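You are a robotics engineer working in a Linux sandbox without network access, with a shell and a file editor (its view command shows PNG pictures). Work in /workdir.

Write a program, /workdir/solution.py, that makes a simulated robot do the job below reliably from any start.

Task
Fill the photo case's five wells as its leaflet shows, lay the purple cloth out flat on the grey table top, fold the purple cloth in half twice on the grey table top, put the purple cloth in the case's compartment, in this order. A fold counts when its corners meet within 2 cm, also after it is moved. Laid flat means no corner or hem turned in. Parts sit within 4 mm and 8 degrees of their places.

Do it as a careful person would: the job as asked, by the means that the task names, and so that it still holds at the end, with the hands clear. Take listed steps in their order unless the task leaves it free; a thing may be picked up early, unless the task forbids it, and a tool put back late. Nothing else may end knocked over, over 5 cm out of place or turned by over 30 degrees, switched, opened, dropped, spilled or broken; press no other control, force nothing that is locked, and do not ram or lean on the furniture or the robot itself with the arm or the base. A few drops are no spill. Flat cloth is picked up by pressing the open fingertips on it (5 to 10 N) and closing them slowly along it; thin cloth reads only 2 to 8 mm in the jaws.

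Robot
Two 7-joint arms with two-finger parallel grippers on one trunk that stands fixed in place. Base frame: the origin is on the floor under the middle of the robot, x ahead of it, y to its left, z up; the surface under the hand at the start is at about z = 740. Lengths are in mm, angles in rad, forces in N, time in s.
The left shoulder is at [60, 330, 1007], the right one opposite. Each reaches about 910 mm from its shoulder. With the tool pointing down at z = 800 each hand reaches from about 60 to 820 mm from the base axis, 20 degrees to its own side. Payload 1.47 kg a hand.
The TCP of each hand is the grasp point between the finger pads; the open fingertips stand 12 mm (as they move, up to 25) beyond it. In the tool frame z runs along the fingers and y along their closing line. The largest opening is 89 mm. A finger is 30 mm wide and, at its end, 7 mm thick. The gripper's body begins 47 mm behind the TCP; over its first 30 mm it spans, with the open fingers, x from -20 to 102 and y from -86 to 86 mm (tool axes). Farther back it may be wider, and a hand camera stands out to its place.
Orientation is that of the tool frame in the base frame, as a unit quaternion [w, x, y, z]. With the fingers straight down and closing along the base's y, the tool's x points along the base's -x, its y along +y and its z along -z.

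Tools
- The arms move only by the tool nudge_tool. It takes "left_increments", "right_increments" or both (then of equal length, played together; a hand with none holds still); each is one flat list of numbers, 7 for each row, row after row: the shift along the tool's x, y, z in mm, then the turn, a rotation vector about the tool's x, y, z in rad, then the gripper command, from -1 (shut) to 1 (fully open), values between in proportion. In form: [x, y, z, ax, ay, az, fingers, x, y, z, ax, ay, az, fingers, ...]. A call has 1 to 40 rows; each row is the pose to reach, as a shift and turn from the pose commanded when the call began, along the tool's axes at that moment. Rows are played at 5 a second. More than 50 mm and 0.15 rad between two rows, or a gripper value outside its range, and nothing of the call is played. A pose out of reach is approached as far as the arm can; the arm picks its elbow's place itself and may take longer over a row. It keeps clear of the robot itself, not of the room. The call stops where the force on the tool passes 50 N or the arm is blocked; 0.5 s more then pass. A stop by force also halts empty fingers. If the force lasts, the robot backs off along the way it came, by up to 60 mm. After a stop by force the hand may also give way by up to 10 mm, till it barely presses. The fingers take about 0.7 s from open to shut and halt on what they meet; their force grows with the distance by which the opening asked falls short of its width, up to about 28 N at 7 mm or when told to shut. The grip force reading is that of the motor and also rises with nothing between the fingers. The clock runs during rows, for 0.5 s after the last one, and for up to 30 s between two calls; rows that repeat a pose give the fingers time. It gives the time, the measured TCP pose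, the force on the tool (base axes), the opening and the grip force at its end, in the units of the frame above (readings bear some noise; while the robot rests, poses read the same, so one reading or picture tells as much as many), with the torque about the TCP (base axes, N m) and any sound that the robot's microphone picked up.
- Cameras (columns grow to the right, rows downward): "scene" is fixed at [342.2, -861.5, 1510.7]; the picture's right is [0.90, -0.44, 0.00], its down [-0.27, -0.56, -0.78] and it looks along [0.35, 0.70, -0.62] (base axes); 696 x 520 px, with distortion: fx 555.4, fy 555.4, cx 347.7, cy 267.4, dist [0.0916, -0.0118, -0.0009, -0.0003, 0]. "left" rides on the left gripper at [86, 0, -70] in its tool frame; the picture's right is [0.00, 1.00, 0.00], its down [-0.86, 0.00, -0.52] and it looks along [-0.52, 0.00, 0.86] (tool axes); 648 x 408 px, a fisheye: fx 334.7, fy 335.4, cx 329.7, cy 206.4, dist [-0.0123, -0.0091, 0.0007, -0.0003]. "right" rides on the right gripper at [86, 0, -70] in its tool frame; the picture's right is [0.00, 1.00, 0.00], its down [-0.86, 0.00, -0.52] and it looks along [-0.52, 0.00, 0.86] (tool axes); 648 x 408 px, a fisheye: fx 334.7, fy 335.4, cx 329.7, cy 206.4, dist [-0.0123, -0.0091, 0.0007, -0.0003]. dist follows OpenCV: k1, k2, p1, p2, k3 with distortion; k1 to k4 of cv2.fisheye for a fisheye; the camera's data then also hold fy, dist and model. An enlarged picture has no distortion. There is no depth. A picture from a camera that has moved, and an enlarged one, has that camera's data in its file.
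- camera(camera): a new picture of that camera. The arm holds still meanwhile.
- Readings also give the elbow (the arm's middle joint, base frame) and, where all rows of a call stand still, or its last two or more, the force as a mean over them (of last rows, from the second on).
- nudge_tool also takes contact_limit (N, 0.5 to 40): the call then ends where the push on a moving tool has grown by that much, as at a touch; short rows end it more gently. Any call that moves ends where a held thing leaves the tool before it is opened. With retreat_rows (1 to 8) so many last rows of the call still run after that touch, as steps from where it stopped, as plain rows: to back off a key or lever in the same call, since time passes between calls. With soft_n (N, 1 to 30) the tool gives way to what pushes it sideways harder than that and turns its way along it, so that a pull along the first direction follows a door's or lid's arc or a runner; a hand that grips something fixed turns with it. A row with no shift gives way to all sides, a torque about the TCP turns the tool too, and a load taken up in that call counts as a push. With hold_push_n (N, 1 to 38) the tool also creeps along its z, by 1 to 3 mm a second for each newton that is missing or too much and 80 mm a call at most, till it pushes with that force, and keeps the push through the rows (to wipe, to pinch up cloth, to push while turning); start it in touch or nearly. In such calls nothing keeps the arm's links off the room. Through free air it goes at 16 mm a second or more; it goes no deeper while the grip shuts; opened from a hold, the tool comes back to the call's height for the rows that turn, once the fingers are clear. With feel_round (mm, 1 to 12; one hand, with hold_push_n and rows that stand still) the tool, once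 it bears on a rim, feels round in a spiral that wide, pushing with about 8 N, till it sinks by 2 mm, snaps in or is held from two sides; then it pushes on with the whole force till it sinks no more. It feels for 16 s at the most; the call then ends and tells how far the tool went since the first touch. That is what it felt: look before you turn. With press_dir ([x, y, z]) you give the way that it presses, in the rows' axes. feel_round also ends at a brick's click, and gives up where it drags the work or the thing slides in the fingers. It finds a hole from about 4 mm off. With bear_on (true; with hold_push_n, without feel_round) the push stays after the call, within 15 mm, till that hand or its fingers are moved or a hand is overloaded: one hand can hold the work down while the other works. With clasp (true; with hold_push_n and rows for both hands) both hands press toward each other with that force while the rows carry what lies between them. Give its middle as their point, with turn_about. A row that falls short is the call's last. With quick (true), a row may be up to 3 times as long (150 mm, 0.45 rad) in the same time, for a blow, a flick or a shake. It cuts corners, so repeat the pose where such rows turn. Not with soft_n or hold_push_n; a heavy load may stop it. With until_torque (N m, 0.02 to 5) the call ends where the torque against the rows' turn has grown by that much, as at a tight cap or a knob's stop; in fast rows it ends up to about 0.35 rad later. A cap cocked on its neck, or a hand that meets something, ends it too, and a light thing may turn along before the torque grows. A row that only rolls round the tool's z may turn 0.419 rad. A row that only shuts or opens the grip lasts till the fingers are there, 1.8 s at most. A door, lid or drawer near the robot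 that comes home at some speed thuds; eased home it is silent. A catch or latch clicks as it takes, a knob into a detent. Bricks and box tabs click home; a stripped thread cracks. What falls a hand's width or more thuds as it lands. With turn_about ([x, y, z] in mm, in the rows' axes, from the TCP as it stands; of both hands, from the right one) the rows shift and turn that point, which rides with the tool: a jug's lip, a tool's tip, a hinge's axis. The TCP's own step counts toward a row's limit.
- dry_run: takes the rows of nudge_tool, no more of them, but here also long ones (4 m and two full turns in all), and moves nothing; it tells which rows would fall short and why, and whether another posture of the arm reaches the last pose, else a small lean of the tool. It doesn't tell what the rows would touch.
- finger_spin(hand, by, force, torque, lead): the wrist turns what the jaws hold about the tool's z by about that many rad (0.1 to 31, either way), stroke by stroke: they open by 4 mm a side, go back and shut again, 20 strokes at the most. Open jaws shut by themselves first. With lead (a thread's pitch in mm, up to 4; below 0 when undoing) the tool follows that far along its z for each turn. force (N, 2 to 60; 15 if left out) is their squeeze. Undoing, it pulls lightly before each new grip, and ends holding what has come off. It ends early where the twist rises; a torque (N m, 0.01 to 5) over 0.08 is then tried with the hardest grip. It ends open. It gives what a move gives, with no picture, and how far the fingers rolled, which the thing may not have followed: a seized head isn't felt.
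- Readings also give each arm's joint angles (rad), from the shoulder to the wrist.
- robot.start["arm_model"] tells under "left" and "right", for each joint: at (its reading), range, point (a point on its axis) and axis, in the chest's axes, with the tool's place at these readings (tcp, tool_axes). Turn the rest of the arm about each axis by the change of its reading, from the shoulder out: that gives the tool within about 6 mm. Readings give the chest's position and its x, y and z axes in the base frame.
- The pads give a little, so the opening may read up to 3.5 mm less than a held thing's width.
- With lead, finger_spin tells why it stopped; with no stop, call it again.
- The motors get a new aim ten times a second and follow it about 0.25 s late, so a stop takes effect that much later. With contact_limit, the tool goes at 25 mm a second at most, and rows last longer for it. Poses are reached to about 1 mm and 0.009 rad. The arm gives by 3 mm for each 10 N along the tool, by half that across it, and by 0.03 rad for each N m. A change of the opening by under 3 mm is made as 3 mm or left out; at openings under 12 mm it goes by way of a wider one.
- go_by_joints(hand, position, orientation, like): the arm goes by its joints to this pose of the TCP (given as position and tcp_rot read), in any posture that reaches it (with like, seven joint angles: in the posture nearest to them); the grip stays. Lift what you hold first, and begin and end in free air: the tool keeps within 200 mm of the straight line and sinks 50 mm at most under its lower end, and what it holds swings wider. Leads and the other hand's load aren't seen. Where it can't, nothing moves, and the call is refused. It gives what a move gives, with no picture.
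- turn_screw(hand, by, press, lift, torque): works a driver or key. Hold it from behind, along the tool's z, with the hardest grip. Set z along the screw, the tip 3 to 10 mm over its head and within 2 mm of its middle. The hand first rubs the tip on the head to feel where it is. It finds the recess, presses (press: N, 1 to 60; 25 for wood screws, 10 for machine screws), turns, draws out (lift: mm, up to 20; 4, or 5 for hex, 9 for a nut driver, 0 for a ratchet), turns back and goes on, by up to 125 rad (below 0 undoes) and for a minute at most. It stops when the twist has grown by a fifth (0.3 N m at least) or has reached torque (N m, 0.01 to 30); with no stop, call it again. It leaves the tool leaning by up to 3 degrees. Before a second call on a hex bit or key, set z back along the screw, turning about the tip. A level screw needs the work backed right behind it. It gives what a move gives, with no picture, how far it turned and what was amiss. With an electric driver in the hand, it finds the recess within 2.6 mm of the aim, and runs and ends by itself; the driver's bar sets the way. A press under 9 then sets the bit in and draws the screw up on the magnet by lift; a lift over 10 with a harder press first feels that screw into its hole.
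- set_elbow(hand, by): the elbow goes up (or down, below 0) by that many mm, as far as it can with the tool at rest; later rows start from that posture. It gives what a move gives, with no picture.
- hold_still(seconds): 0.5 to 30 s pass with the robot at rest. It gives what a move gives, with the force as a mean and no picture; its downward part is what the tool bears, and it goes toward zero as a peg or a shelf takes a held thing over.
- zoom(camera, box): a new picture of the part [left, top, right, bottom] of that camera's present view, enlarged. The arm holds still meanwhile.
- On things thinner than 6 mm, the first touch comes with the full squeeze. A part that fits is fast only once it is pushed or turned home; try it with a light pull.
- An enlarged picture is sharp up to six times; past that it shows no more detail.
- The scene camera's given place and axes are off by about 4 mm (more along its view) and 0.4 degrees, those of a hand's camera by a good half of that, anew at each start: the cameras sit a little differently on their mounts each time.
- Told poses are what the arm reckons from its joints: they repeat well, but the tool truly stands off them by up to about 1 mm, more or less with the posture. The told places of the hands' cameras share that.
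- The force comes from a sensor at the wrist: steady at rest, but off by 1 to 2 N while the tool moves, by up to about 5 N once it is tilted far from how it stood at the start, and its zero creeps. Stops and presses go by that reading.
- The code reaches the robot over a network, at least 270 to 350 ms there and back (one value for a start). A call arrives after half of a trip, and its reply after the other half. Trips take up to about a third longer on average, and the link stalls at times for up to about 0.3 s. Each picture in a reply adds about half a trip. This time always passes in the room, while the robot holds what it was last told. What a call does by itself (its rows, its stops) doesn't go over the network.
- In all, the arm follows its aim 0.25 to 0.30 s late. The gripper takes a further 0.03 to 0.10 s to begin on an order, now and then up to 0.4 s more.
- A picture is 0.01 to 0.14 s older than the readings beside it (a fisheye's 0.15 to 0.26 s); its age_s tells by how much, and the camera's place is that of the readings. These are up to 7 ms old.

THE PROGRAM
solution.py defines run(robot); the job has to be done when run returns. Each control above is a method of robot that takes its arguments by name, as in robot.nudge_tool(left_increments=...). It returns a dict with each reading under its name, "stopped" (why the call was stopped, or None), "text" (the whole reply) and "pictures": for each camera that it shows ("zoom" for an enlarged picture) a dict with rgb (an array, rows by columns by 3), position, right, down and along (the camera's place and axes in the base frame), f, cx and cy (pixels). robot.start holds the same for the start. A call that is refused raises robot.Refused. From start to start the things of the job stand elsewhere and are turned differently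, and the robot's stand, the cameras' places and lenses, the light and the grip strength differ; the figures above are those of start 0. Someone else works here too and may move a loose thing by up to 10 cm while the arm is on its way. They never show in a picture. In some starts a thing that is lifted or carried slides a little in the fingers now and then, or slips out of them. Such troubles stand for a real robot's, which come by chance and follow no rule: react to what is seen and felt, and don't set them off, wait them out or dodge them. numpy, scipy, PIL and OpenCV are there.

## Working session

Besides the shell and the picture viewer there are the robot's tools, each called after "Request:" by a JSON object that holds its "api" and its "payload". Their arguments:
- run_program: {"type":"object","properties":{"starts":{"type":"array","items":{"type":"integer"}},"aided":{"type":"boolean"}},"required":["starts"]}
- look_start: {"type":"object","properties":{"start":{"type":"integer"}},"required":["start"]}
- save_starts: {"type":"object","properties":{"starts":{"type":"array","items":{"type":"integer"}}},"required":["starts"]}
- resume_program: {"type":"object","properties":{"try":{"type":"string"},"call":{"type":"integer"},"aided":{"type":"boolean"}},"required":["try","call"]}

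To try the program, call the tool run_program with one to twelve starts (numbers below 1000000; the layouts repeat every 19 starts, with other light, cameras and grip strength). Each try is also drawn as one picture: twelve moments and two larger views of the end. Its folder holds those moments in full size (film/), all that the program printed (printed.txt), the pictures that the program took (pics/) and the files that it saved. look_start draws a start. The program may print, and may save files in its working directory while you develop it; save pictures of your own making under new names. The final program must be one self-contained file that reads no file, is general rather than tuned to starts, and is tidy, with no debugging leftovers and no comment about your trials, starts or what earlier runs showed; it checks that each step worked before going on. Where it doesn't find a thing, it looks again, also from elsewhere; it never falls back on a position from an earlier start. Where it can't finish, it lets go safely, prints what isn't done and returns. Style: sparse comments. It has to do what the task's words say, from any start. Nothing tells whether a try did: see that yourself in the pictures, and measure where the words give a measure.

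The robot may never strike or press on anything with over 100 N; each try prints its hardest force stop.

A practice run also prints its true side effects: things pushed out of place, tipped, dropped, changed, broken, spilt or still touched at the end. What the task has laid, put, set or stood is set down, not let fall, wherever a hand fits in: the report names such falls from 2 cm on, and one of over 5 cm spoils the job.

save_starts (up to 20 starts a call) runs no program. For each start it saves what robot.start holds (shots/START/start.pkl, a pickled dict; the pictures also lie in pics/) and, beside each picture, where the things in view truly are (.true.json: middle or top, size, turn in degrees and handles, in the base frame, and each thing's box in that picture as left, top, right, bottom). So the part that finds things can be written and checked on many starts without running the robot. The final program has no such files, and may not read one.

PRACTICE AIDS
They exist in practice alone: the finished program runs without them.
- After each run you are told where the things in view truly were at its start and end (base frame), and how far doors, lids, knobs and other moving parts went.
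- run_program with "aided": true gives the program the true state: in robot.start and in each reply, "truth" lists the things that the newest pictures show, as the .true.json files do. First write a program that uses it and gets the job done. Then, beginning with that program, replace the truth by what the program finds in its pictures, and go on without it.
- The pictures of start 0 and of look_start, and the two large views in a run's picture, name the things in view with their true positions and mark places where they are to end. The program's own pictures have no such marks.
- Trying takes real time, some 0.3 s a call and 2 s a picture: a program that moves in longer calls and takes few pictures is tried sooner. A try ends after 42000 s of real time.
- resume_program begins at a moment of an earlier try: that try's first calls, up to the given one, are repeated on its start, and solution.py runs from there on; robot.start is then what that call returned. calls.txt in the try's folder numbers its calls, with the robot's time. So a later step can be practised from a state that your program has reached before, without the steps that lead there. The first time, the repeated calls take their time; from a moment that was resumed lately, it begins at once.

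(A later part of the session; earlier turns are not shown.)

```bash
cd /workdir; cat src/partsee.py src/parts.py
```

```text
# ---------------------------------------------------------------- seeing the parts

class Kind:
    """A turned part: its profile as (height, radius, colour of the stretch that ends there), from the foot up."""

    def __init__(self, name, key_colour, diameter, profile, rims):
        self.name, self.key_colour, self.radius, self.rims = name, key_colour, diameter / 2, np.array(rims, float)
        self.profile = np.array([(0, 0)] + [point[:2] for point in profile], float)
        self.colours = [point[2] for point in profile]
        self.height = self.profile[:, 0].max()

    @cache
    def stencil(self, slant):
        """Per colour, spots in the picture plane and their weights, for a view `slant` degrees off the axis."""
        sine, cosine = np.sin(np.radians(slant)), np.cos(np.radians(slant))
        names = sorted({colour for colour in self.colours if colour})
        canvas, depth = np.zeros((101, 101), int), []
        around = heading(np.arange(0, 360, 1.5))
        for start, end, colour in zip(self.profile, self.profile[1:], self.colours):
            for height, radius in np.linspace(start, end, int(1.5 * norm(end - start)) + 2):
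                height, (front, side) = height - self.height / 2, (radius * around).T
                label = np.full(len(side), names.index(colour) + 1 if colour else -1)
                depth.append(np.c_[height * cosine + front * sine, height * sine - front * cosine, side, label])
        depth = np.vstack(depth)
        _, along, across, label = np.round(depth[np.argsort(depth[:, 0])]).astype(int).T
        canvas[across + 50, along + 50] = label
        spots, stencil = lattice((-50, -50), (51, 51), 2), {}
        for label, colour in enumerate(names, 1):
            inside = canvas == label
            halo = (cv2.dilate(np.uint8(inside), disc(5)) > 0) & ~inside & (canvas >= 0)
            weights = (inside - 0.8 * halo * inside.sum() / max(halo.sum(), 1))[::2, ::2] * 8 / ((canvas > 0).sum() + (canvas != 0).sum())
            stencil[colour] = spots[weights != 0], weights[weights != 0]
        return stencil


# In the leaflet's order; each stands upright in the well of its own width.
KINDS = [
    Kind("puck light", "white", 52,
         [(0, 26, None), (28.5, 26, None), (28.5, 23, "white"), (32, 22, "white"), (33, 0, "white")],
         [(1.5, 25.9), (28.4, 26), (31.5, 22)]),
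    Kind("macro lens", "black", 38.5,
         [(0, 18.6, "black"), (8, 19, "black"), (30, 19, "black"), (38, 18.6, "black"), (38, 15.4, "black"), (38, 0, "blue")],
         [(0, 18.6), (38, 18.65), (38, 15.45)]),
    Kind("ball head", "blue", 29,
         [(0, 14.4, "blue"), (30, 14.4, "blue"), (34, 11, "blue"), (41, 8, None), (46, 4, None),
          (46, 12.5, "black"), (51, 12.5, "black"), (51, 3, "black"), (56, 3, None), (56, 0, None)],
         [(0.7, 14.3), (30, 14.4), (46.5, 12.6), (50.9, 12.35), (55.6, 3)]),
    Kind("putty pot", "green", 33.7,
         [(0, 16.5, "cream"), (27, 16.5, "cream"), (36, 16.75, "green"), (36, 0, "green")],
         [(1.3, 16.5), (27.3, 16.7), (35.4, 16.65)]),
    Kind("lens spray", "yellow", 22,
         [(0, 11, "yellow"), (41, 11, "yellow"), (46, 7.5, "yellow"), (62, 7.5, "white"), (62, 0, "white")],
         [(1.2, 10.9), (45.8, 7.7), (61.2, 7.45)]),
]


class Part:
    def __init__(self, kind, centre, axis, score=0.0):
        self.kind, self.centre, self.axis, self.score = kind, np.array(centre, float), unit(axis), score
        self.foot = self.centre - self.axis * kind.height / 2
        self.tilt = angle_between(axis, UP)

    def moved(self, shift, rot=np.eye(3)):
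        return Part(self.kind, shift + rot @ self.centre, rot @ self.axis, self.score)

    def distance(self, points):
        offset = points - self.centre
        along = offset @ self.axis
        side = np.linalg.norm(offset - along[..., None] * self.axis, axis=-1) - self.kind.radius
        along = np.abs(along) - self.kind.height / 2
        return np.hypot(np.maximum(side, 0), np.maximum(along, 0)) + np.minimum(np.maximum(side, along), 0)

    def frame(self, eye):
        side = unit(np.cross(self.axis, eye - self.centre))
        return np.array([np.cross(side, self.axis), side, self.axis])

    def visible_edges(self, eye, sunk):
        """Points and outward directions on the rims and flanks that show, in `frame` from the foot."""
        eye, kind, points, outward = self.frame(eye) @ (eye - self.foot), self.kind, [], []
        for height, radius in kind.rims:
            rim, out = ring(UP * height, radius, int(2.5 * radius) + 6)
            points.append(rim)
            outward.append(np.cross(np.cross(UP, out), eye - rim))
        for (low, radius), (high, other) in zip(kind.profile, kind.profile[1:]):
            for sense in (-1, 1) if high - low > 4.5 and abs(radius - other) < 0.5 else ():
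                out = at(heading(sense * np.degrees(np.arccos(min(radius / eye[0], 1)))), 0)
                heights = np.arange(low + 2, high - 1, 2)
                points.append(radius * out + np.outer(heights, UP))
                outward.append(np.tile(out, (len(heights), 1)))
        points, outward = np.vstack(points), unit(np.vstack(outward))
        sight = points[:, None] + unit(eye - points)[:, None] * np.arange(1, 70, 1.0)[:, None]
        girth = np.interp(sight[..., 2], kind.profile[1:-1, 0], kind.profile[1:-1, 1], left=0, right=0)
        shown = ~(np.hypot(sight[..., 0], sight[..., 1]) < girth - 0.9).any(1) & (points[:, 2] >= sunk)
        return points[shown], outward[shown]


TOPPLED = [at(heading(yaw) * np.sin(np.radians(tilt)), np.cos(np.radians(tilt)))
           for tilt, step in ((30, 45), (50, 30), (68, 15), (90, 15), (110, 30)) for yaw in range(0, 360, step)]


def match_part(view, kind, guess, reach, ground, axes):
    """The pose within `reach` of the guess whose colours best match the picture."""
    sight, span = unit(view.origin - guess), 2 * int(reach / 2) + 52
    plane = np.array([unit(np.cross(view.axes[:, 1], -sight)), unit(np.cross(-sight, np.cross(view.axes[:, 1], -sight)))])
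    patch = guess + lattice((-span, -span), (span + 1, span + 1), 2) @ plane
    tone = view.tone(patch)
    fields = {colour: np.float32(likeness(tone, colour)) for colour in kind.stencil(0)}
    best = Part(kind, guess, UP, -1.0)
    for axis in axes:
        along, score = unit(plane @ axis + 1e-6), -0.1 * (axis[2] < 0.99)
        for colour, (spots, weights) in kind.stencil(5 * round(angle_between(axis, sight) / 5)).items():
            kernel = np.zeros((53, 53), np.float32)
            np.add.at(kernel, tuple(np.round(spots @ [along, left_of(along)] / 2).astype(int).T[::-1] + 26), weights)
            score = score + cv2.matchTemplate(fields[colour], kernel, cv2.TM_CCORR)
        row, column = np.unravel_index(score.argmax(), score.shape)
        if score[row, column] > best.score:
            height = ground + kind.height / 2 * abs(axis[2]) + kind.radius * norm(axis[:2])
            best = Part(kind, view.on_plane(view.project(patch[row + 26, column + 26]), height), axis, float(score[row, column]))
    return best


def spot_parts(view, kinds, allowed, ground):
    """Likely places of those kinds in a wide picture, the likeliest first."""
    grid = lattice(*FIELD, 3)
    tone, free, found = view.tone(at(grid, TABLE_Z + 30)), allowed(grid), []
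    for kind in kinds:
        field = np.float32(likeness(tone, kind.key_colour) * np.isfinite(tone[..., 0]))
        blobs = (cv2.GaussianBlur(field, (0, 0), kind.radius / 6) - cv2.GaussianBlur(field, (0, 0), kind.radius / 2.5)) * free
        peaks = np.argwhere((blobs == ndimage.maximum_filter(blobs, 15)) & (blobs > 0.08))
        for row, column in sorted(peaks, key=lambda peak: -blobs[tuple(peak)])[:4]:
            found.append(match_part(view, kind, at(grid[row, column], TABLE_Z + 30), 24, ground(grid[row, column]), [UP] + TOPPLED))
    return sorted(found, key=lambda part: -part.score)


def refine_part(views, part, reaches=(6, 4, 2.5, 1.5, 1), slack=(20, 20, 20, 10, 10), sunk=0.0):
    """The part fitted to the edges in the pictures; its score is the share of its edges that was seen."""
    for reach in reaches:
        tilts = part.frame(part.centre + [1.0, 0.37, 0.21])[:2]
        edges = {view: (*part.visible_edges(view.origin, sunk), part.frame(view.origin)) for view in views}

        def swing(values):
            return Rotation.from_rotvec(np.radians(values[3:]) @ tilts).as_matrix()

        def outline(values, view):
            points, outward, frame = edges[view]
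            return part.centre + values[:3] + (points - UP * part.kind.height / 2) @ frame @ swing(values).T, outward @ frame

        values, seen = fit_edges(views, outline, np.zeros(5), (reach,), any_step, slack)
        part = Part(part.kind, part.centre + values[:3], swing(values) @ part.axis, seen)
    return part


def locate_part(views, kind, guess, reach, ground):
    """The best fit near the guess, upright or toppled."""
    best = Part(kind, guess, UP)
    for axes in ([UP], TOPPLED):
        for view in views:
            match = match_part(view, kind, guess, reach, ground, axes)
            if match.score > 0.1:
                best = max(best, refine_part(views, match), key=lambda part: part.score)
            if best.score > 0.72:
                return best
    return best


# ---------------------------------------------------------------- filling the wells

CARRY_Z = TABLE_Z + 86
SURE = 0.5


class Packer:
    def __init__(self, robot, room):
        self.robot, self.room, self.hand = robot, room, robot.right

    # ---- looking

    def inspect(self, kind, guess, ground, reach=30):
        """Fit the part in two close pictures from different sides."""
        robot, hand, views = self.robot, self.hand, []
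        away, first = bearing(guess - hand.shoulder), hand.twist()
        for yaw in (first, first + (70 if first < 180 else -70)):
            robot.travel(hand, *hand.vantage(guess, 200, away + yaw), MAX_OPENING)
            views.append(robot.zoom(hand, guess, reach + 40))
        part = locate_part(views, kind, guess, reach, ground)
        say("  inspect", kind.name, part.centre, part.tilt, part.score * 100, Spy.me.truth.get(kind.name, {}).get("centre"))
        return part if part.score > SURE else None

    def find(self, kind, waiting, first_look):
        room = self.room
        for attempt in range(first_look, first_look + 6):
            if kind not in room.parts:
                room.look_for_parts(waiting, attempt)
            if kind in room.parts:
                guess = room.parts.pop(kind).centre
                part = self.inspect(kind, guess, room.ground(guess))
                if part:
                    room.parts[kind] = part
                    return part
        raise GiveUp(f"the {kind.name} was not found")

    def in_hand(self, expected):
        """The held part in the tool's axes as the camera sees it, or None if it is gone."""
        hand, kind = self.hand, expected.kind
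        if hand.width < 2 * kind.radius - 9:
            return None
        view = self.robot.zoom(hand, hand.pos + hand.rot @ expected.centre, 48)
        best = None
        for drop, swing in sorted(product((0, 7, 14), (0, -12, 12, -25, 25)), key=lambda slide: slide[0] + abs(slide[1])):
            guess = expected.moved(0, turn([0, 1, 0], swing)).moved(hand.pos - drop * UP, hand.rot)
            part = refine_part([view], guess, (4, 2.5, 1.5, 1), (4, 4, 4, 5, 5))
            best = part if best is None or part.score > best.score else best
            if best.score > 0.6:
                break
        held = best.moved(-hand.rot.T @ hand.pos, hand.rot.T)
        say("  held", held.centre - expected.centre, angle_between(held.axis, expected.axis), held.score * 100)
        return held if held.score > 0.35 else expected

    def unseated(self, kinds):
        """Those of the kinds that two pictures of the wells do not show in their places."""
        room, missing, first = self.room, [], self.hand.twist()
        views = [room.well_view(yaw) for yaw in (first, first + (90 if first < 180 else -90))]
        for kind in kinds:
            seated = Part(kind, at(room.well(kind), CASE_TOP - WELL_DEPTH + kind.height / 2), UP)
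            seen = refine_part(views, seated, (4, 2.5, 1.5), (20, 20, 20, 0.3, 0.3), WELL_DEPTH + 2)
            say("  seated?", kind.name, seen.centre - seated.centre, seen.tilt, seen.score * 100)
            room.parts[kind] = seated
            if seen.score < 0.4 or norm(seen.centre - seated.centre) > 3.5 or seen.tilt > 6:
                missing.append(kind)
                del room.parts[kind]
        return missing

    # ---- planning

    def pose_for(self, held, foot, yaw):
        """The tool's pose that holds the part upright on that foot."""
        rot = tool_axes(yaw)
        rot = turn(np.cross(rot @ held.axis, UP), angle_between(rot @ held.axis, UP)) @ rot
        return foot - rot @ held.foot, rot

    def best_pose(self, poses, opening, skip):
        """Of (cost, position, axes), the reachable one with the best mix of cost, clearance and short turn."""
        hand, ranked = self.hand, []
        for cost, position, rot in poses:
            if hand.reaches(position, rot) and hand.reaches(position + 85 * UP, rot):
                room = min(self.room.clearance(hand, position + rise * UP, rot, opening, skip) for rise in (0, 25))
                cost += abs(Posture(hand, position, rot).roll - hand.roll) - 2 * min(room, 12) - 10 * min(room, 1.5)
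                ranked.append((cost, position, rot, room))
        return min(ranked, key=lambda pose: pose[0], default=None)

    def plan_grasp(self, part):
        kind, reach = part.kind, tip_length(2 * part.kind.radius)
        seat = at(self.room.well(kind), CASE_TOP - WELL_DEPTH)
        plans = []
        for margin in (18, 9):
            poses = []
            if part.tilt < 12:
                for pitch in (0, -15, -30):
                    rots = [tool_axes(yaw, pitch) for yaw in range(0, 360, 15)]
                    tips = part.foot + part.axis * (WELL_DEPTH + 3 - pitch / 4)
                    if any(self.hand.reaches(tips - part.foot + seat - reach * rot[:, 2], rot, 0.01) for rot in rots):
                        poses += [(-pitch / 2, tips - reach * rot[:, 2], rot) for rot in rots]
            else:
                for pitch, height, depth in product((44, 33, 22, 11, 0, -11), (21, 26, 31), (0, 3, 6, 9)):
                    rot, slant = tool_axes(bearing(-part.axis), pitch), part.tilt - pitch
                    cost = max(slant - 45, 0) / 3 + 3 * max(slant - 69, 0) + abs(height - kind.height / 2) / 3 - 2.2 * depth
                    poses.append((cost, part.foot + height * part.axis + (depth - reach) * rot[:, 2], rot))
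            best = self.best_pose(poses, 2 * kind.radius + margin, kind)
            if best:
                plans.append((*best, 2 * kind.radius + margin))
                if best[3] > 2.5:
                    break
        return min(plans, key=lambda plan: plan[0])[1:] if plans else None

    def free_spots(self):
        room, shoulder = self.room, self.hand.shoulder[:2]
        spots = lattice(*FIELD, 25).reshape(-1, 2)
        gaps = [-room.table.gap(spots) - 15] + [thing.gap(spots) for thing in (room.case, room.board, room.heap) if thing]
        gaps += [np.linalg.norm(spots - part.centre[:2], axis=1) - 40 for part in room.parts.values()]
        gaps = np.min(gaps + ([room.leaflet.gap(spots) - 40] if room.leaflet else []), axis=0)
        reach = np.linalg.norm(spots - shoulder, axis=1)
        good = (gaps > 32) & (reach > 250) & (reach < 670)
        return spots[good][np.argsort(np.abs(reach - 500)[good] / 8 - np.minimum(gaps[good], 70))]

    # ---- moving

    def pick(self, part):
        """Grip the part and lift it; gives it in the tool's axes, or None."""
        robot, hand, kind = self.robot, self.hand, part.kind
        plan = self.plan_grasp(part)
        if plan is None:
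            raise GiveUp(f"the {kind.name} cannot be gripped where it is")
        position, rot, _, opening = plan
        say("  grasp", position, bearing(rot[:, 1]) - 90, angle_between(rot[:, 2], -UP), plan[2], opening)
        del self.room.parts[kind]
        robot.travel(hand, position + UP * (kind.height - 5), rot, opening)
        if robot.move(hand, position, speed=25, contact_limit=5):
            seen = refine_part([robot.zoom(hand, part.centre, 48)], part, (3, 1.5, 1), (3, 3, 3, 3, 3))
            say("  at grip", seen.centre - part.centre, seen.score * 100)
            if seen.score > 0.3:
                robot.grip([hand], 2 * kind.radius - 10, rows=3, settle=2)
                if abs(hand.width - 2 * kind.radius) < 5:
                    held = part.moved(-hand.rot.T @ hand.pos, hand.rot.T)
                    robot.move(hand, at(hand.pos, hand.pos[2] + CARRY_Z - part.foot[2] + kind.radius * norm(part.axis[:2])), speed=150)
                    return Part(kind, held.centre * [1, 0, 1], held.axis * [1, 0, 1])
                robot.grip([hand], opening)
        robot.move(hand, hand.pos + 70 * UP, speed=150)
        return None

    def let_go(self, kind, back):
        self.robot.grip([self.hand], 2 * kind.radius + 10, rows=3, settle=2)
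        self.robot.move(self.hand, self.hand.pos + back, speed=120, settle=0)

    def stand_up(self, held):
        """Set a toppled part on its foot on a free spot of the table."""
        robot, hand, kind = self.robot, self.hand, held.kind
        best = None
        for spot in self.free_spots()[:40]:
            foot = at(spot, TABLE_Z)
            pose = self.best_pose([(0, *self.pose_for(held, foot + 6 * UP, yaw)) for yaw in range(0, 360, 20)], 2 * kind.radius + 10, kind)
            if pose and (best is None or pose[3] > best[1][3]):
                best = (foot, pose)
                if pose[3] > 7:
                    break
        if best is None:
            raise GiveUp(f"there is no room to stand the {kind.name} up")
        foot, (_, position, rot, _) = best
        say("  stand at", foot, bearing(rot[:, 1]) - 90, angle_between(rot[:, 2], -UP), best[1][3])
        robot.travel(hand, position + 110 * UP, rot, floor=TABLE_Z + 170)
        robot.untangle(hand)
        robot.move(hand, position + 40 * UP, rot, speed=25, contact_limit=8)
        held = self.in_hand(held)
        if held:
            position, rot = self.pose_for(held, foot, hand.yaw())
            robot.move(hand, position + 20 * UP, rot)
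            robot.move(hand, position - 6 * UP, speed=15, contact_limit=2.5)
            self.let_go(kind, 25 * UP - 60 * hand.rot[:, 2])
            robot.move(hand, hand.pos + 120 * UP, settle=0)
            self.room.parts[kind] = Part(kind, foot + UP * kind.height / 2, UP)

    def insert(self, held):
        """Put the held part in its well; False if it was lost on the way."""
        robot, hand, room, kind = self.robot, self.hand, self.room, held.kind
        for _ in range(5):
            seat = at(room.well(kind), CASE_TOP - WELL_DEPTH)
            pose = self.best_pose([(0, *self.pose_for(held, seat + 10 * UP, yaw)) for yaw in range(0, 360, 15)], 2 * kind.radius + 10, kind)
            if pose is None:
                break
            yaw = bearing(pose[2][:, 1]) - 90
            position, rot = self.pose_for(held, at(seat[:2] + (kind.radius - 4) * heading(yaw), CARRY_Z), yaw)
            robot.travel(hand, position, rot, floor=position[2])
            held = self.in_hand(held)
            if held is None:
                return False
            xy = refine_well(robot.zoom(hand, at(seat, CASE_TOP), kind.radius + 18), seat[:2], kind.radius + WELL_PLAY)
            if xy is None:
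                room.look_for_case()
                continue
            say("  well", xy - seat[:2])
            room.wells[kind] = room.case.local(xy)
            position, rot = self.pose_for(held, at(xy, seat[2]), yaw)
            robot.move(hand, position + (WELL_DEPTH + 12) * UP, rot, speed=120)
            robot.move(hand, position - 4 * UP, rot, speed=15, contact_limit=3)
            say("  depth", hand.pos[2] - position[2])
            if hand.width > kind.radius and WELL_DEPTH - 4 < hand.pos[2] - position[2] < WELL_DEPTH + 3:
                robot.grip([hand], hand.opening, settle=3, hold_push_n=6, feel_round=3)
            if hand.width < kind.radius or hand.pos[2] - position[2] < 6:
                self.let_go(kind, 60 * UP)
                return True
            robot.move(hand, hand.pos + 40 * UP, speed=100)
        self.stand_up(held)
        return False

    def pack(self, kind, waiting, first_look):
        for attempt in range(6):
            held = self.pick(self.find(kind, waiting, min(first_look + attempt, 1)))
            if held and angle_between(held.axis, -UP) > 35:
                self.stand_up(held)
            elif held and self.insert(held):
                return
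        raise GiveUp(f"the {kind.name} could not be put in its well")

    def amiss(self, kinds):
        if not self.unseated(kinds):
            return []
        self.room.look_for_case()
        return self.unseated(kinds)

    def fill(self, waiting):
        for count in range(10):
            if not waiting:
                return
            kind, *later = waiting
            self.pack(kind, waiting, count + len(waiting) != len(KINDS))
            waiting = self.amiss([other for other in KINDS if other not in later]) + later
        raise GiveUp("the parts do not stay in their wells")
```

```bash
cd /workdir; cat src/clothsee.py src/clothplan.py
```

```text
# ---------------------------------------------------------------- seeing the cloth

CLOTH_SIDE = 340.0


def fit_line(points):
    middle = points.mean(0)
    return middle, np.linalg.svd(points - middle, full_matrices=False)[2][0]


def crossing(first, second):
    steps = np.linalg.lstsq(np.array([first[1], -second[1]]).T, second[0] - first[0], rcond=None)[0]
    return first[0] + steps[0] * first[1]


class Tip:
    """A point of the cloth's outline that juts out; `flaw` is near 0 for a crisp right angle."""

    def __init__(self, outline, index):
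        self.index = index
        around = np.take(outline, np.arange(index - 35, index + 36), axis=0, mode="wrap")
        lines = fit_line(around[:26]), fit_line(around[-26:])
        self.sides = [line[1] * np.sign(line[1] @ (line[0] - outline[index])) for line in lines]
        self.angle = angle_between(*self.sides)
        self.xy = around[27 + np.argmin(around[27:44] @ sum(self.sides))]
        self.blunt = min(norm(crossing(*lines) - self.xy), 40.0)
        self.corner = crossing(*lines) if self.blunt < 12 else self.xy
        self.flaw = max(self.blunt - 4, 0) / 10 + min(max(abs(self.angle - 90) - 6, 0) / 15, 3)


class Silhouette:
    """The cloth as seen from above, on the plane at height z; its outline runs counter-clockwise in 2 mm steps."""

    def __init__(self, view, middle, z):
        grid = lattice(middle - 340, middle + 340, 1)
        self.view, self.low, self.z = view, grid[0, 0], z
        purple = np.uint8(likeness(view.tone(at(grid, z)), "purple") > 0.7)
        self.mask = np.uint8(ndimage.binary_fill_holes(largest_blob(cv2.morphologyEx(purple, cv2.MORPH_CLOSE, disc(3)))))
        self.share = self.mask.sum() / CLOTH_SIDE ** 2
        if self.share < 0.03:
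            return
        self.centre = grid[self.mask > 0].mean(0)
        self.depths = cv2.distanceTransform(self.mask, cv2.DIST_L2, 5) - cv2.distanceTransform(1 - self.mask, cv2.DIST_L2, 5)
        contour = max(cv2.findContours(self.mask, cv2.RETR_EXTERNAL, cv2.CHAIN_APPROX_NONE)[0], key=len)
        contour = ndimage.gaussian_filter1d(contour[:, 0] + self.low, 1.0, axis=0, mode="wrap")
        length = np.r_[0, np.cumsum(np.linalg.norm(np.diff(contour, axis=0), axis=1))]
        self.outline = np.stack([np.interp(np.arange(length[-1], 0, -2.0), length, column) for column in contour.T], -1)
        back, ahead = (np.roll(self.outline, k, 0) - self.outline for k in (20, -20))
        inner = np.arctan2(ahead[:, 0] * back[:, 1] - ahead[:, 1] * back[:, 0], dot(ahead, back)) % (2 * np.pi)
        sharpest = inner == ndimage.minimum_filter1d(inner, 41, mode="wrap")
        self.tips = [Tip(self.outline, i) for i in np.flatnonzero(sharpest & (inner < np.radians(145)))]

    def depth(self, points):
        """How far inside the outline the points lie."""
        column, row = np.moveaxis(np.clip(np.round(np.asarray(points)[..., :2] - self.low).astype(int), 0, 679), -1, 0)
        return self.depths[row, column]

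    def bulge(self, first, second):
        """How far the outline strays from the straight line on its way from one tip to the other."""
        arc = np.roll(self.outline, -first.index, 0)[:(second.index - first.index) % len(self.outline)]
        return np.abs((first.corner - arc) @ left_of(unit(second.corner - first.corner))).max()

    @cached_property
    def edges(self):
        """Start and end of the four straight sides that fit the outline, counter-clockwise."""
        corners = cv2.boxPoints(cv2.minAreaRect(np.float32(self.outline))).astype(float)
        for _ in range(2):
            marks = np.linspace(corners, np.roll(corners, -1, 0), 31, axis=1)[:, 3:-3]
            lines = [fit_line(side) for side in self.outline[np.linalg.norm(marks[:, :, None] - self.outline, axis=3).argmin(2)]]
            corners = np.array([crossing(lines[k - 1], lines[k]) for k in range(4)])
        return np.stack([corners, np.roll(corners, -1, 0)], 1)

    def is_oblong(self, short, long, waves, blunt):
        """Whether the sides' lengths lie in these ranges, with the outline and the corners that near to them."""
        lengths = np.sort([length_of(edge) for edge in self.edges])
        depths = self.depth(np.linspace(self.edges[:, 0], self.edges[:, 1], 31))
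        say("  oblong", lengths, np.abs(depths[4:-4]).max(), depths.max(), depths.min())
        return (short[0] < lengths[0] and lengths[1] < short[1] and long[0] < lengths[2] and lengths[3] < long[1]
                and max(depths.max(), -depths[4:-4].min()) < waves and depths.min() > -blunt)

    def inside_middle(self, edge, inset):
        """The point that far in from the middle of an edge."""
        along = unit(edge[1] - edge[0])
        return edge.mean(0) + (inset - self.depth(edge.mean(0) + np.outer(range(-25, 26, 5), along)).mean()) * left_of(along)

    def matches(self, view, xy):
        """Whether the picture still shows this outline round that point."""
        grid = lattice(xy[:2] - 130, xy[:2] + 130, 3)
        tone, depth = view.tone(at(grid, self.z)), self.depth(grid)
        telling = np.isfinite(tone[..., 0]) & (np.abs(depth) > 8) & (np.abs(depth) < 22)
        wrong = ((likeness(tone, "purple") > 0.5) != (depth > 0)) & telling
        say("  match", wrong.sum(), telling.sum())
        return wrong.sum() <= 0.1 * telling.sum()


def length_of(edge):
    return norm(edge[1] - edge[0])


def facing(edge):
    return bearing(edge[1] - edge[0]) - 90


# ---------------------------------------------------------------- planning the cloth's ways

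LEANS = np.array([(0, 90), *product((10, 20, 32, 45, 58), range(0, 360, 30))])
LEAN_AXES = np.array([turn(at(heading(way), 0), angle) @ tool_axes(0) for angle, way in LEANS])
BOTH_TIPS_LEVEL = (LEANS[:, 1] % 180 == 90) & (LEANS[:, 0] < 40)
HOVER = 70.0


def excess(value, scale):
    return (np.maximum(value, 0) / scale) ** 2


class Grasp:
    """One pinch, or two side by side, by which the cloth is drawn along the heading `ahead`."""

    def __init__(self, ahead, opening, hands, spots, flips):
        self.ahead, self.opening, self.hands, self.flips = ahead, opening, hands, flips
        self.start = [(tip, closing + flip, 0) for (tip, closing), flip in zip(spots, flips)]
        tips = np.array([tip[:2] for tip, _ in spots])
        self.middle, self.span = tips.mean(0), norm(tips[0] - tips[-1])
        self.sides = tuple(np.sign((tips - self.middle) @ heading(ahead + 90)))

    def frame(self, middle, ahead, height, span=0, slant=0):
        """Each hand's fingertip point, yaw and roll; with a slant the wrist leads and the fingertips trail."""
        return [(at(middle + side * span / 2 * heading(ahead + 90), TABLE_Z + height), ahead + flip, slant * np.sign(flip))
                for side, flip in zip(self.sides, self.flips)]


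class Sheet:
    """Cloth that hangs by `hang` from pinches `span` apart, and is laid by drawing it over the table."""

    def __init__(self, span, hang, run_up, end_height, slant=0):
        self.span, self.hang, self.run_up, self.end_height, self.slant = span, hang, run_up, end_height, slant
        self.run, self.top = hang + run_up, hang + 22

    def carry(self, grasp, middle, ahead, end, goal, span):
        swing = wrap(goal - ahead)
        steps = np.linspace(0, 1, int(abs(swing) / 25) + 2)[1:]
        return [grasp.frame(middle + s * (end - self.run * heading(goal) - middle), ahead + s * swing, self.top, span) for s in steps]

    def lay(self, grasp, end, goal):
        profile = ((self.run - 8, self.hang, 4, 0), (0.67 * self.hang, 0.65 * self.hang, 4, 0.6),
                   (36, 36, 1, 1), (0, self.end_height, 0, 1))
        return [grasp.frame(end - back * heading(goal), goal, height, self.span - slack, share * self.slant)
                for back, height, slack, share in profile]


class Planner:
    def __init__(self, robot, room):
        self.robot, self.room = robot, room

    def grasps(self, ahead, opening, spots):
        """Every way to give the spots (place, closing direction) to the hands."""
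        spots = [(at(xy, self.room.ground(xy)), closing) for xy, closing in spots]
        if max(self.room.table.gap(tip) for tip, _ in spots) > -8:
            return []
        return [Grasp(ahead, opening, hands, spots, flips) for hands in permutations(self.robot.hands, len(spots))
                for flips in product((90, -90), repeat=len(spots))]

    def leans(self, hand, tip, yaw, roll, opening, before):
        """The cheapest postures that put the fingertips there and follow on from the one before."""
        rots = turn(UP, yaw) @ turn([1, 0, 0], roll) @ LEAN_AXES
        positions = tip + 14 * np.abs(rots[:, 2:, 0]) * UP - tip_length(opening) * rots[..., 2]
        stack = Posture(hand, positions, rots)
        good, costs = stack.ease > 0, excess(LEANS[:, 0], 65) + excess(0.15 - stack.ease, 0.4)
        if tip[2] < TABLE_Z + 30:
            good &= hand.reaches(positions + HOVER * UP, rots) & (BOTH_TIPS_LEVEL | bool(before and roll))
            costs += LEANS[:, 0] / 40
        if before:
            good &= np.abs(stack.roll - before.roll) < 2.2
            costs += 2 * (1 - rots[..., 2] @ before.rot[:, 2])
        for k in sorted(np.flatnonzero(good), key=costs.__getitem__)[:24]:
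            if self.room.clearance(hand, positions[k] + 6 * UP, rots[k], opening) > 4:
                yield costs[k], Posture(hand, positions[k], rots[k])

    def apart(self, grasp, pair):
        """Whether two arms stay clear of each other in those postures and, near the table, on the way up from them."""
        for rise in (0, HOVER) if pair[0][1].position[2] < TABLE_Z + 60 else (0,):
            arms = [Posture(hand, posture.position + rise * UP, posture.rot).balls for hand, (_, posture) in zip(grasp.hands, pair)]
            if ball_gap(*arms) < 4:
                return False
        return True

    def steer(self, grasp, frames, holding=False):
        """The cost of passing the frames and each hand's poses on the way, or None."""
        total, route = 0.0, {hand: [] for hand in grasp.hands}
        postures = [Posture(hand, hand.pos, hand.rot) if holding else None for hand in grasp.hands]
        for frame in frames:
            for breadth in (1, 16):
                choices = [list(islice(self.leans(hand, *aim, 10 if aim[2] else 30 if before else grasp.opening, before), breadth))
                           for hand, aim, before in zip(grasp.hands, frame, postures)]
                ranked = sorted(product(*choices), key=lambda pair: sum(cost for cost, _ in pair))
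                best = next((pair for pair in ranked if len(pair) == 1 or self.apart(grasp, pair)), None)
                if best:
                    break
            else:
                return None
            total, postures = total + sum(cost for cost, _ in best), [posture for _, posture in best]
            for hand, posture in zip(grasp.hands, postures):
                route[hand].append((posture.position, posture.rot, None))
        return total, route

    def sites(self, sheet, grasp, lure):
        """For each heading, the best places for the pinches to end: (cost, middle, heading)."""
        room, found = self.room, []
        grid = lattice((230, -250), (860, 480), 5)[:, ::3].reshape(-1, 2)
        for goal in range(0, 360, 15):
            ahead, across = heading(goal), heading(goal + 90)
            if sum(side * across @ unit(hand.shoulder[:2]) for hand, side in zip(grasp.hands, grasp.sides)) < -0.8:
                continue
            lying, swept = (Box((16 - back) / 2 * ahead, goal, back + 16, max(sheet.span + 42, 170))
                            for back in (sheet.hang + 16, sheet.run))
            ends = grid[room.table.gap(grid[:, None] + lying.corners()).max(1) < 12]
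            spare = [np.min([thing.gap(ends[:, None] + box.outline(4)).min(1) for thing in room.furniture()]
                            + [box.gap(np.vstack([room.case.corners(), room.case.centre]) - ends[:, None]).min(1)], axis=0) for box in (lying, swept)]
            costs = (excess(room.table.gap(ends[:, None] + lying.corners()).max(1) + 22, 18)
                     + excess(32 - spare[0], 22) + excess(8 - spare[0], 4) + excess(15 - spare[1], 30)
                     + excess(room.table.gap(ends - sheet.run * ahead) + 20, 70)
                     + lure(ends + lying.centre, goal))
            for hand, side in zip(grasp.hands, grasp.sides):
                for back, reach, scale in ((0, 680, 70), (sheet.run, 700 - 0.3 * sheet.top, 140)):
                    distance = np.linalg.norm(ends + side * sheet.span / 2 * across - back * ahead - hand.shoulder[:2], axis=1)
                    costs += excess(distance - reach, scale) + excess(255 - distance, 40)
            for _ in range(2 if len(ends) else 0):
                best = costs.argmin()
                found.append((costs[best], ends[best], goal))
                costs[np.linalg.norm(ends - ends[best], axis=1) < 45] = np.inf
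        return [site for site in found if site[0] < 40]

    def best_way(self, grasps, sheet, lure, frames, holding=False):
        """Of the grasps (cost, grasp) and all sites, the cheapest that the arms can do: (grasp, end, heading, route)."""
        sites, ranked = {}, []
        for cost, grasp in grasps:
            first = (0,) if holding else self.steer(grasp, [grasp.start])
            if first:
                key = frozenset(zip(grasp.hands, grasp.sides))
                if key not in sites:
                    sites[key] = self.sites(sheet, grasp, lure)
                ranked += [(cost + first[0] + price + excess(abs(wrap(goal - grasp.ahead)), 90), grasp, end, goal)
                           for price, end, goal in sites[key]]
        best, solved = (np.inf, None), 0
        for cost, grasp, end, goal in sorted(ranked, key=lambda way: way[0])[:200]:
            if cost > best[0] or solved > 14:
                break
            steered = self.steer(grasp, frames(grasp, end, goal), holding)
            if steered:
                best, solved = min(best, (cost + steered[0], (grasp, end, goal, steered[1])), key=lambda way: way[0]), solved + 1
        if best[1]:
            say("  way", best[0], [(h.side[0], t.round().tolist()[:2], round(y)) for h, (t, y) in zip(best[1][0].hands, best[1][0].start)], round(best[1][0].ahead), "->", best[1][1], best[1][2], [[round(angle_between(p[1][:, 2], -UP)) for p in r] for r in best[1][3].values()])
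        return best[1]
```

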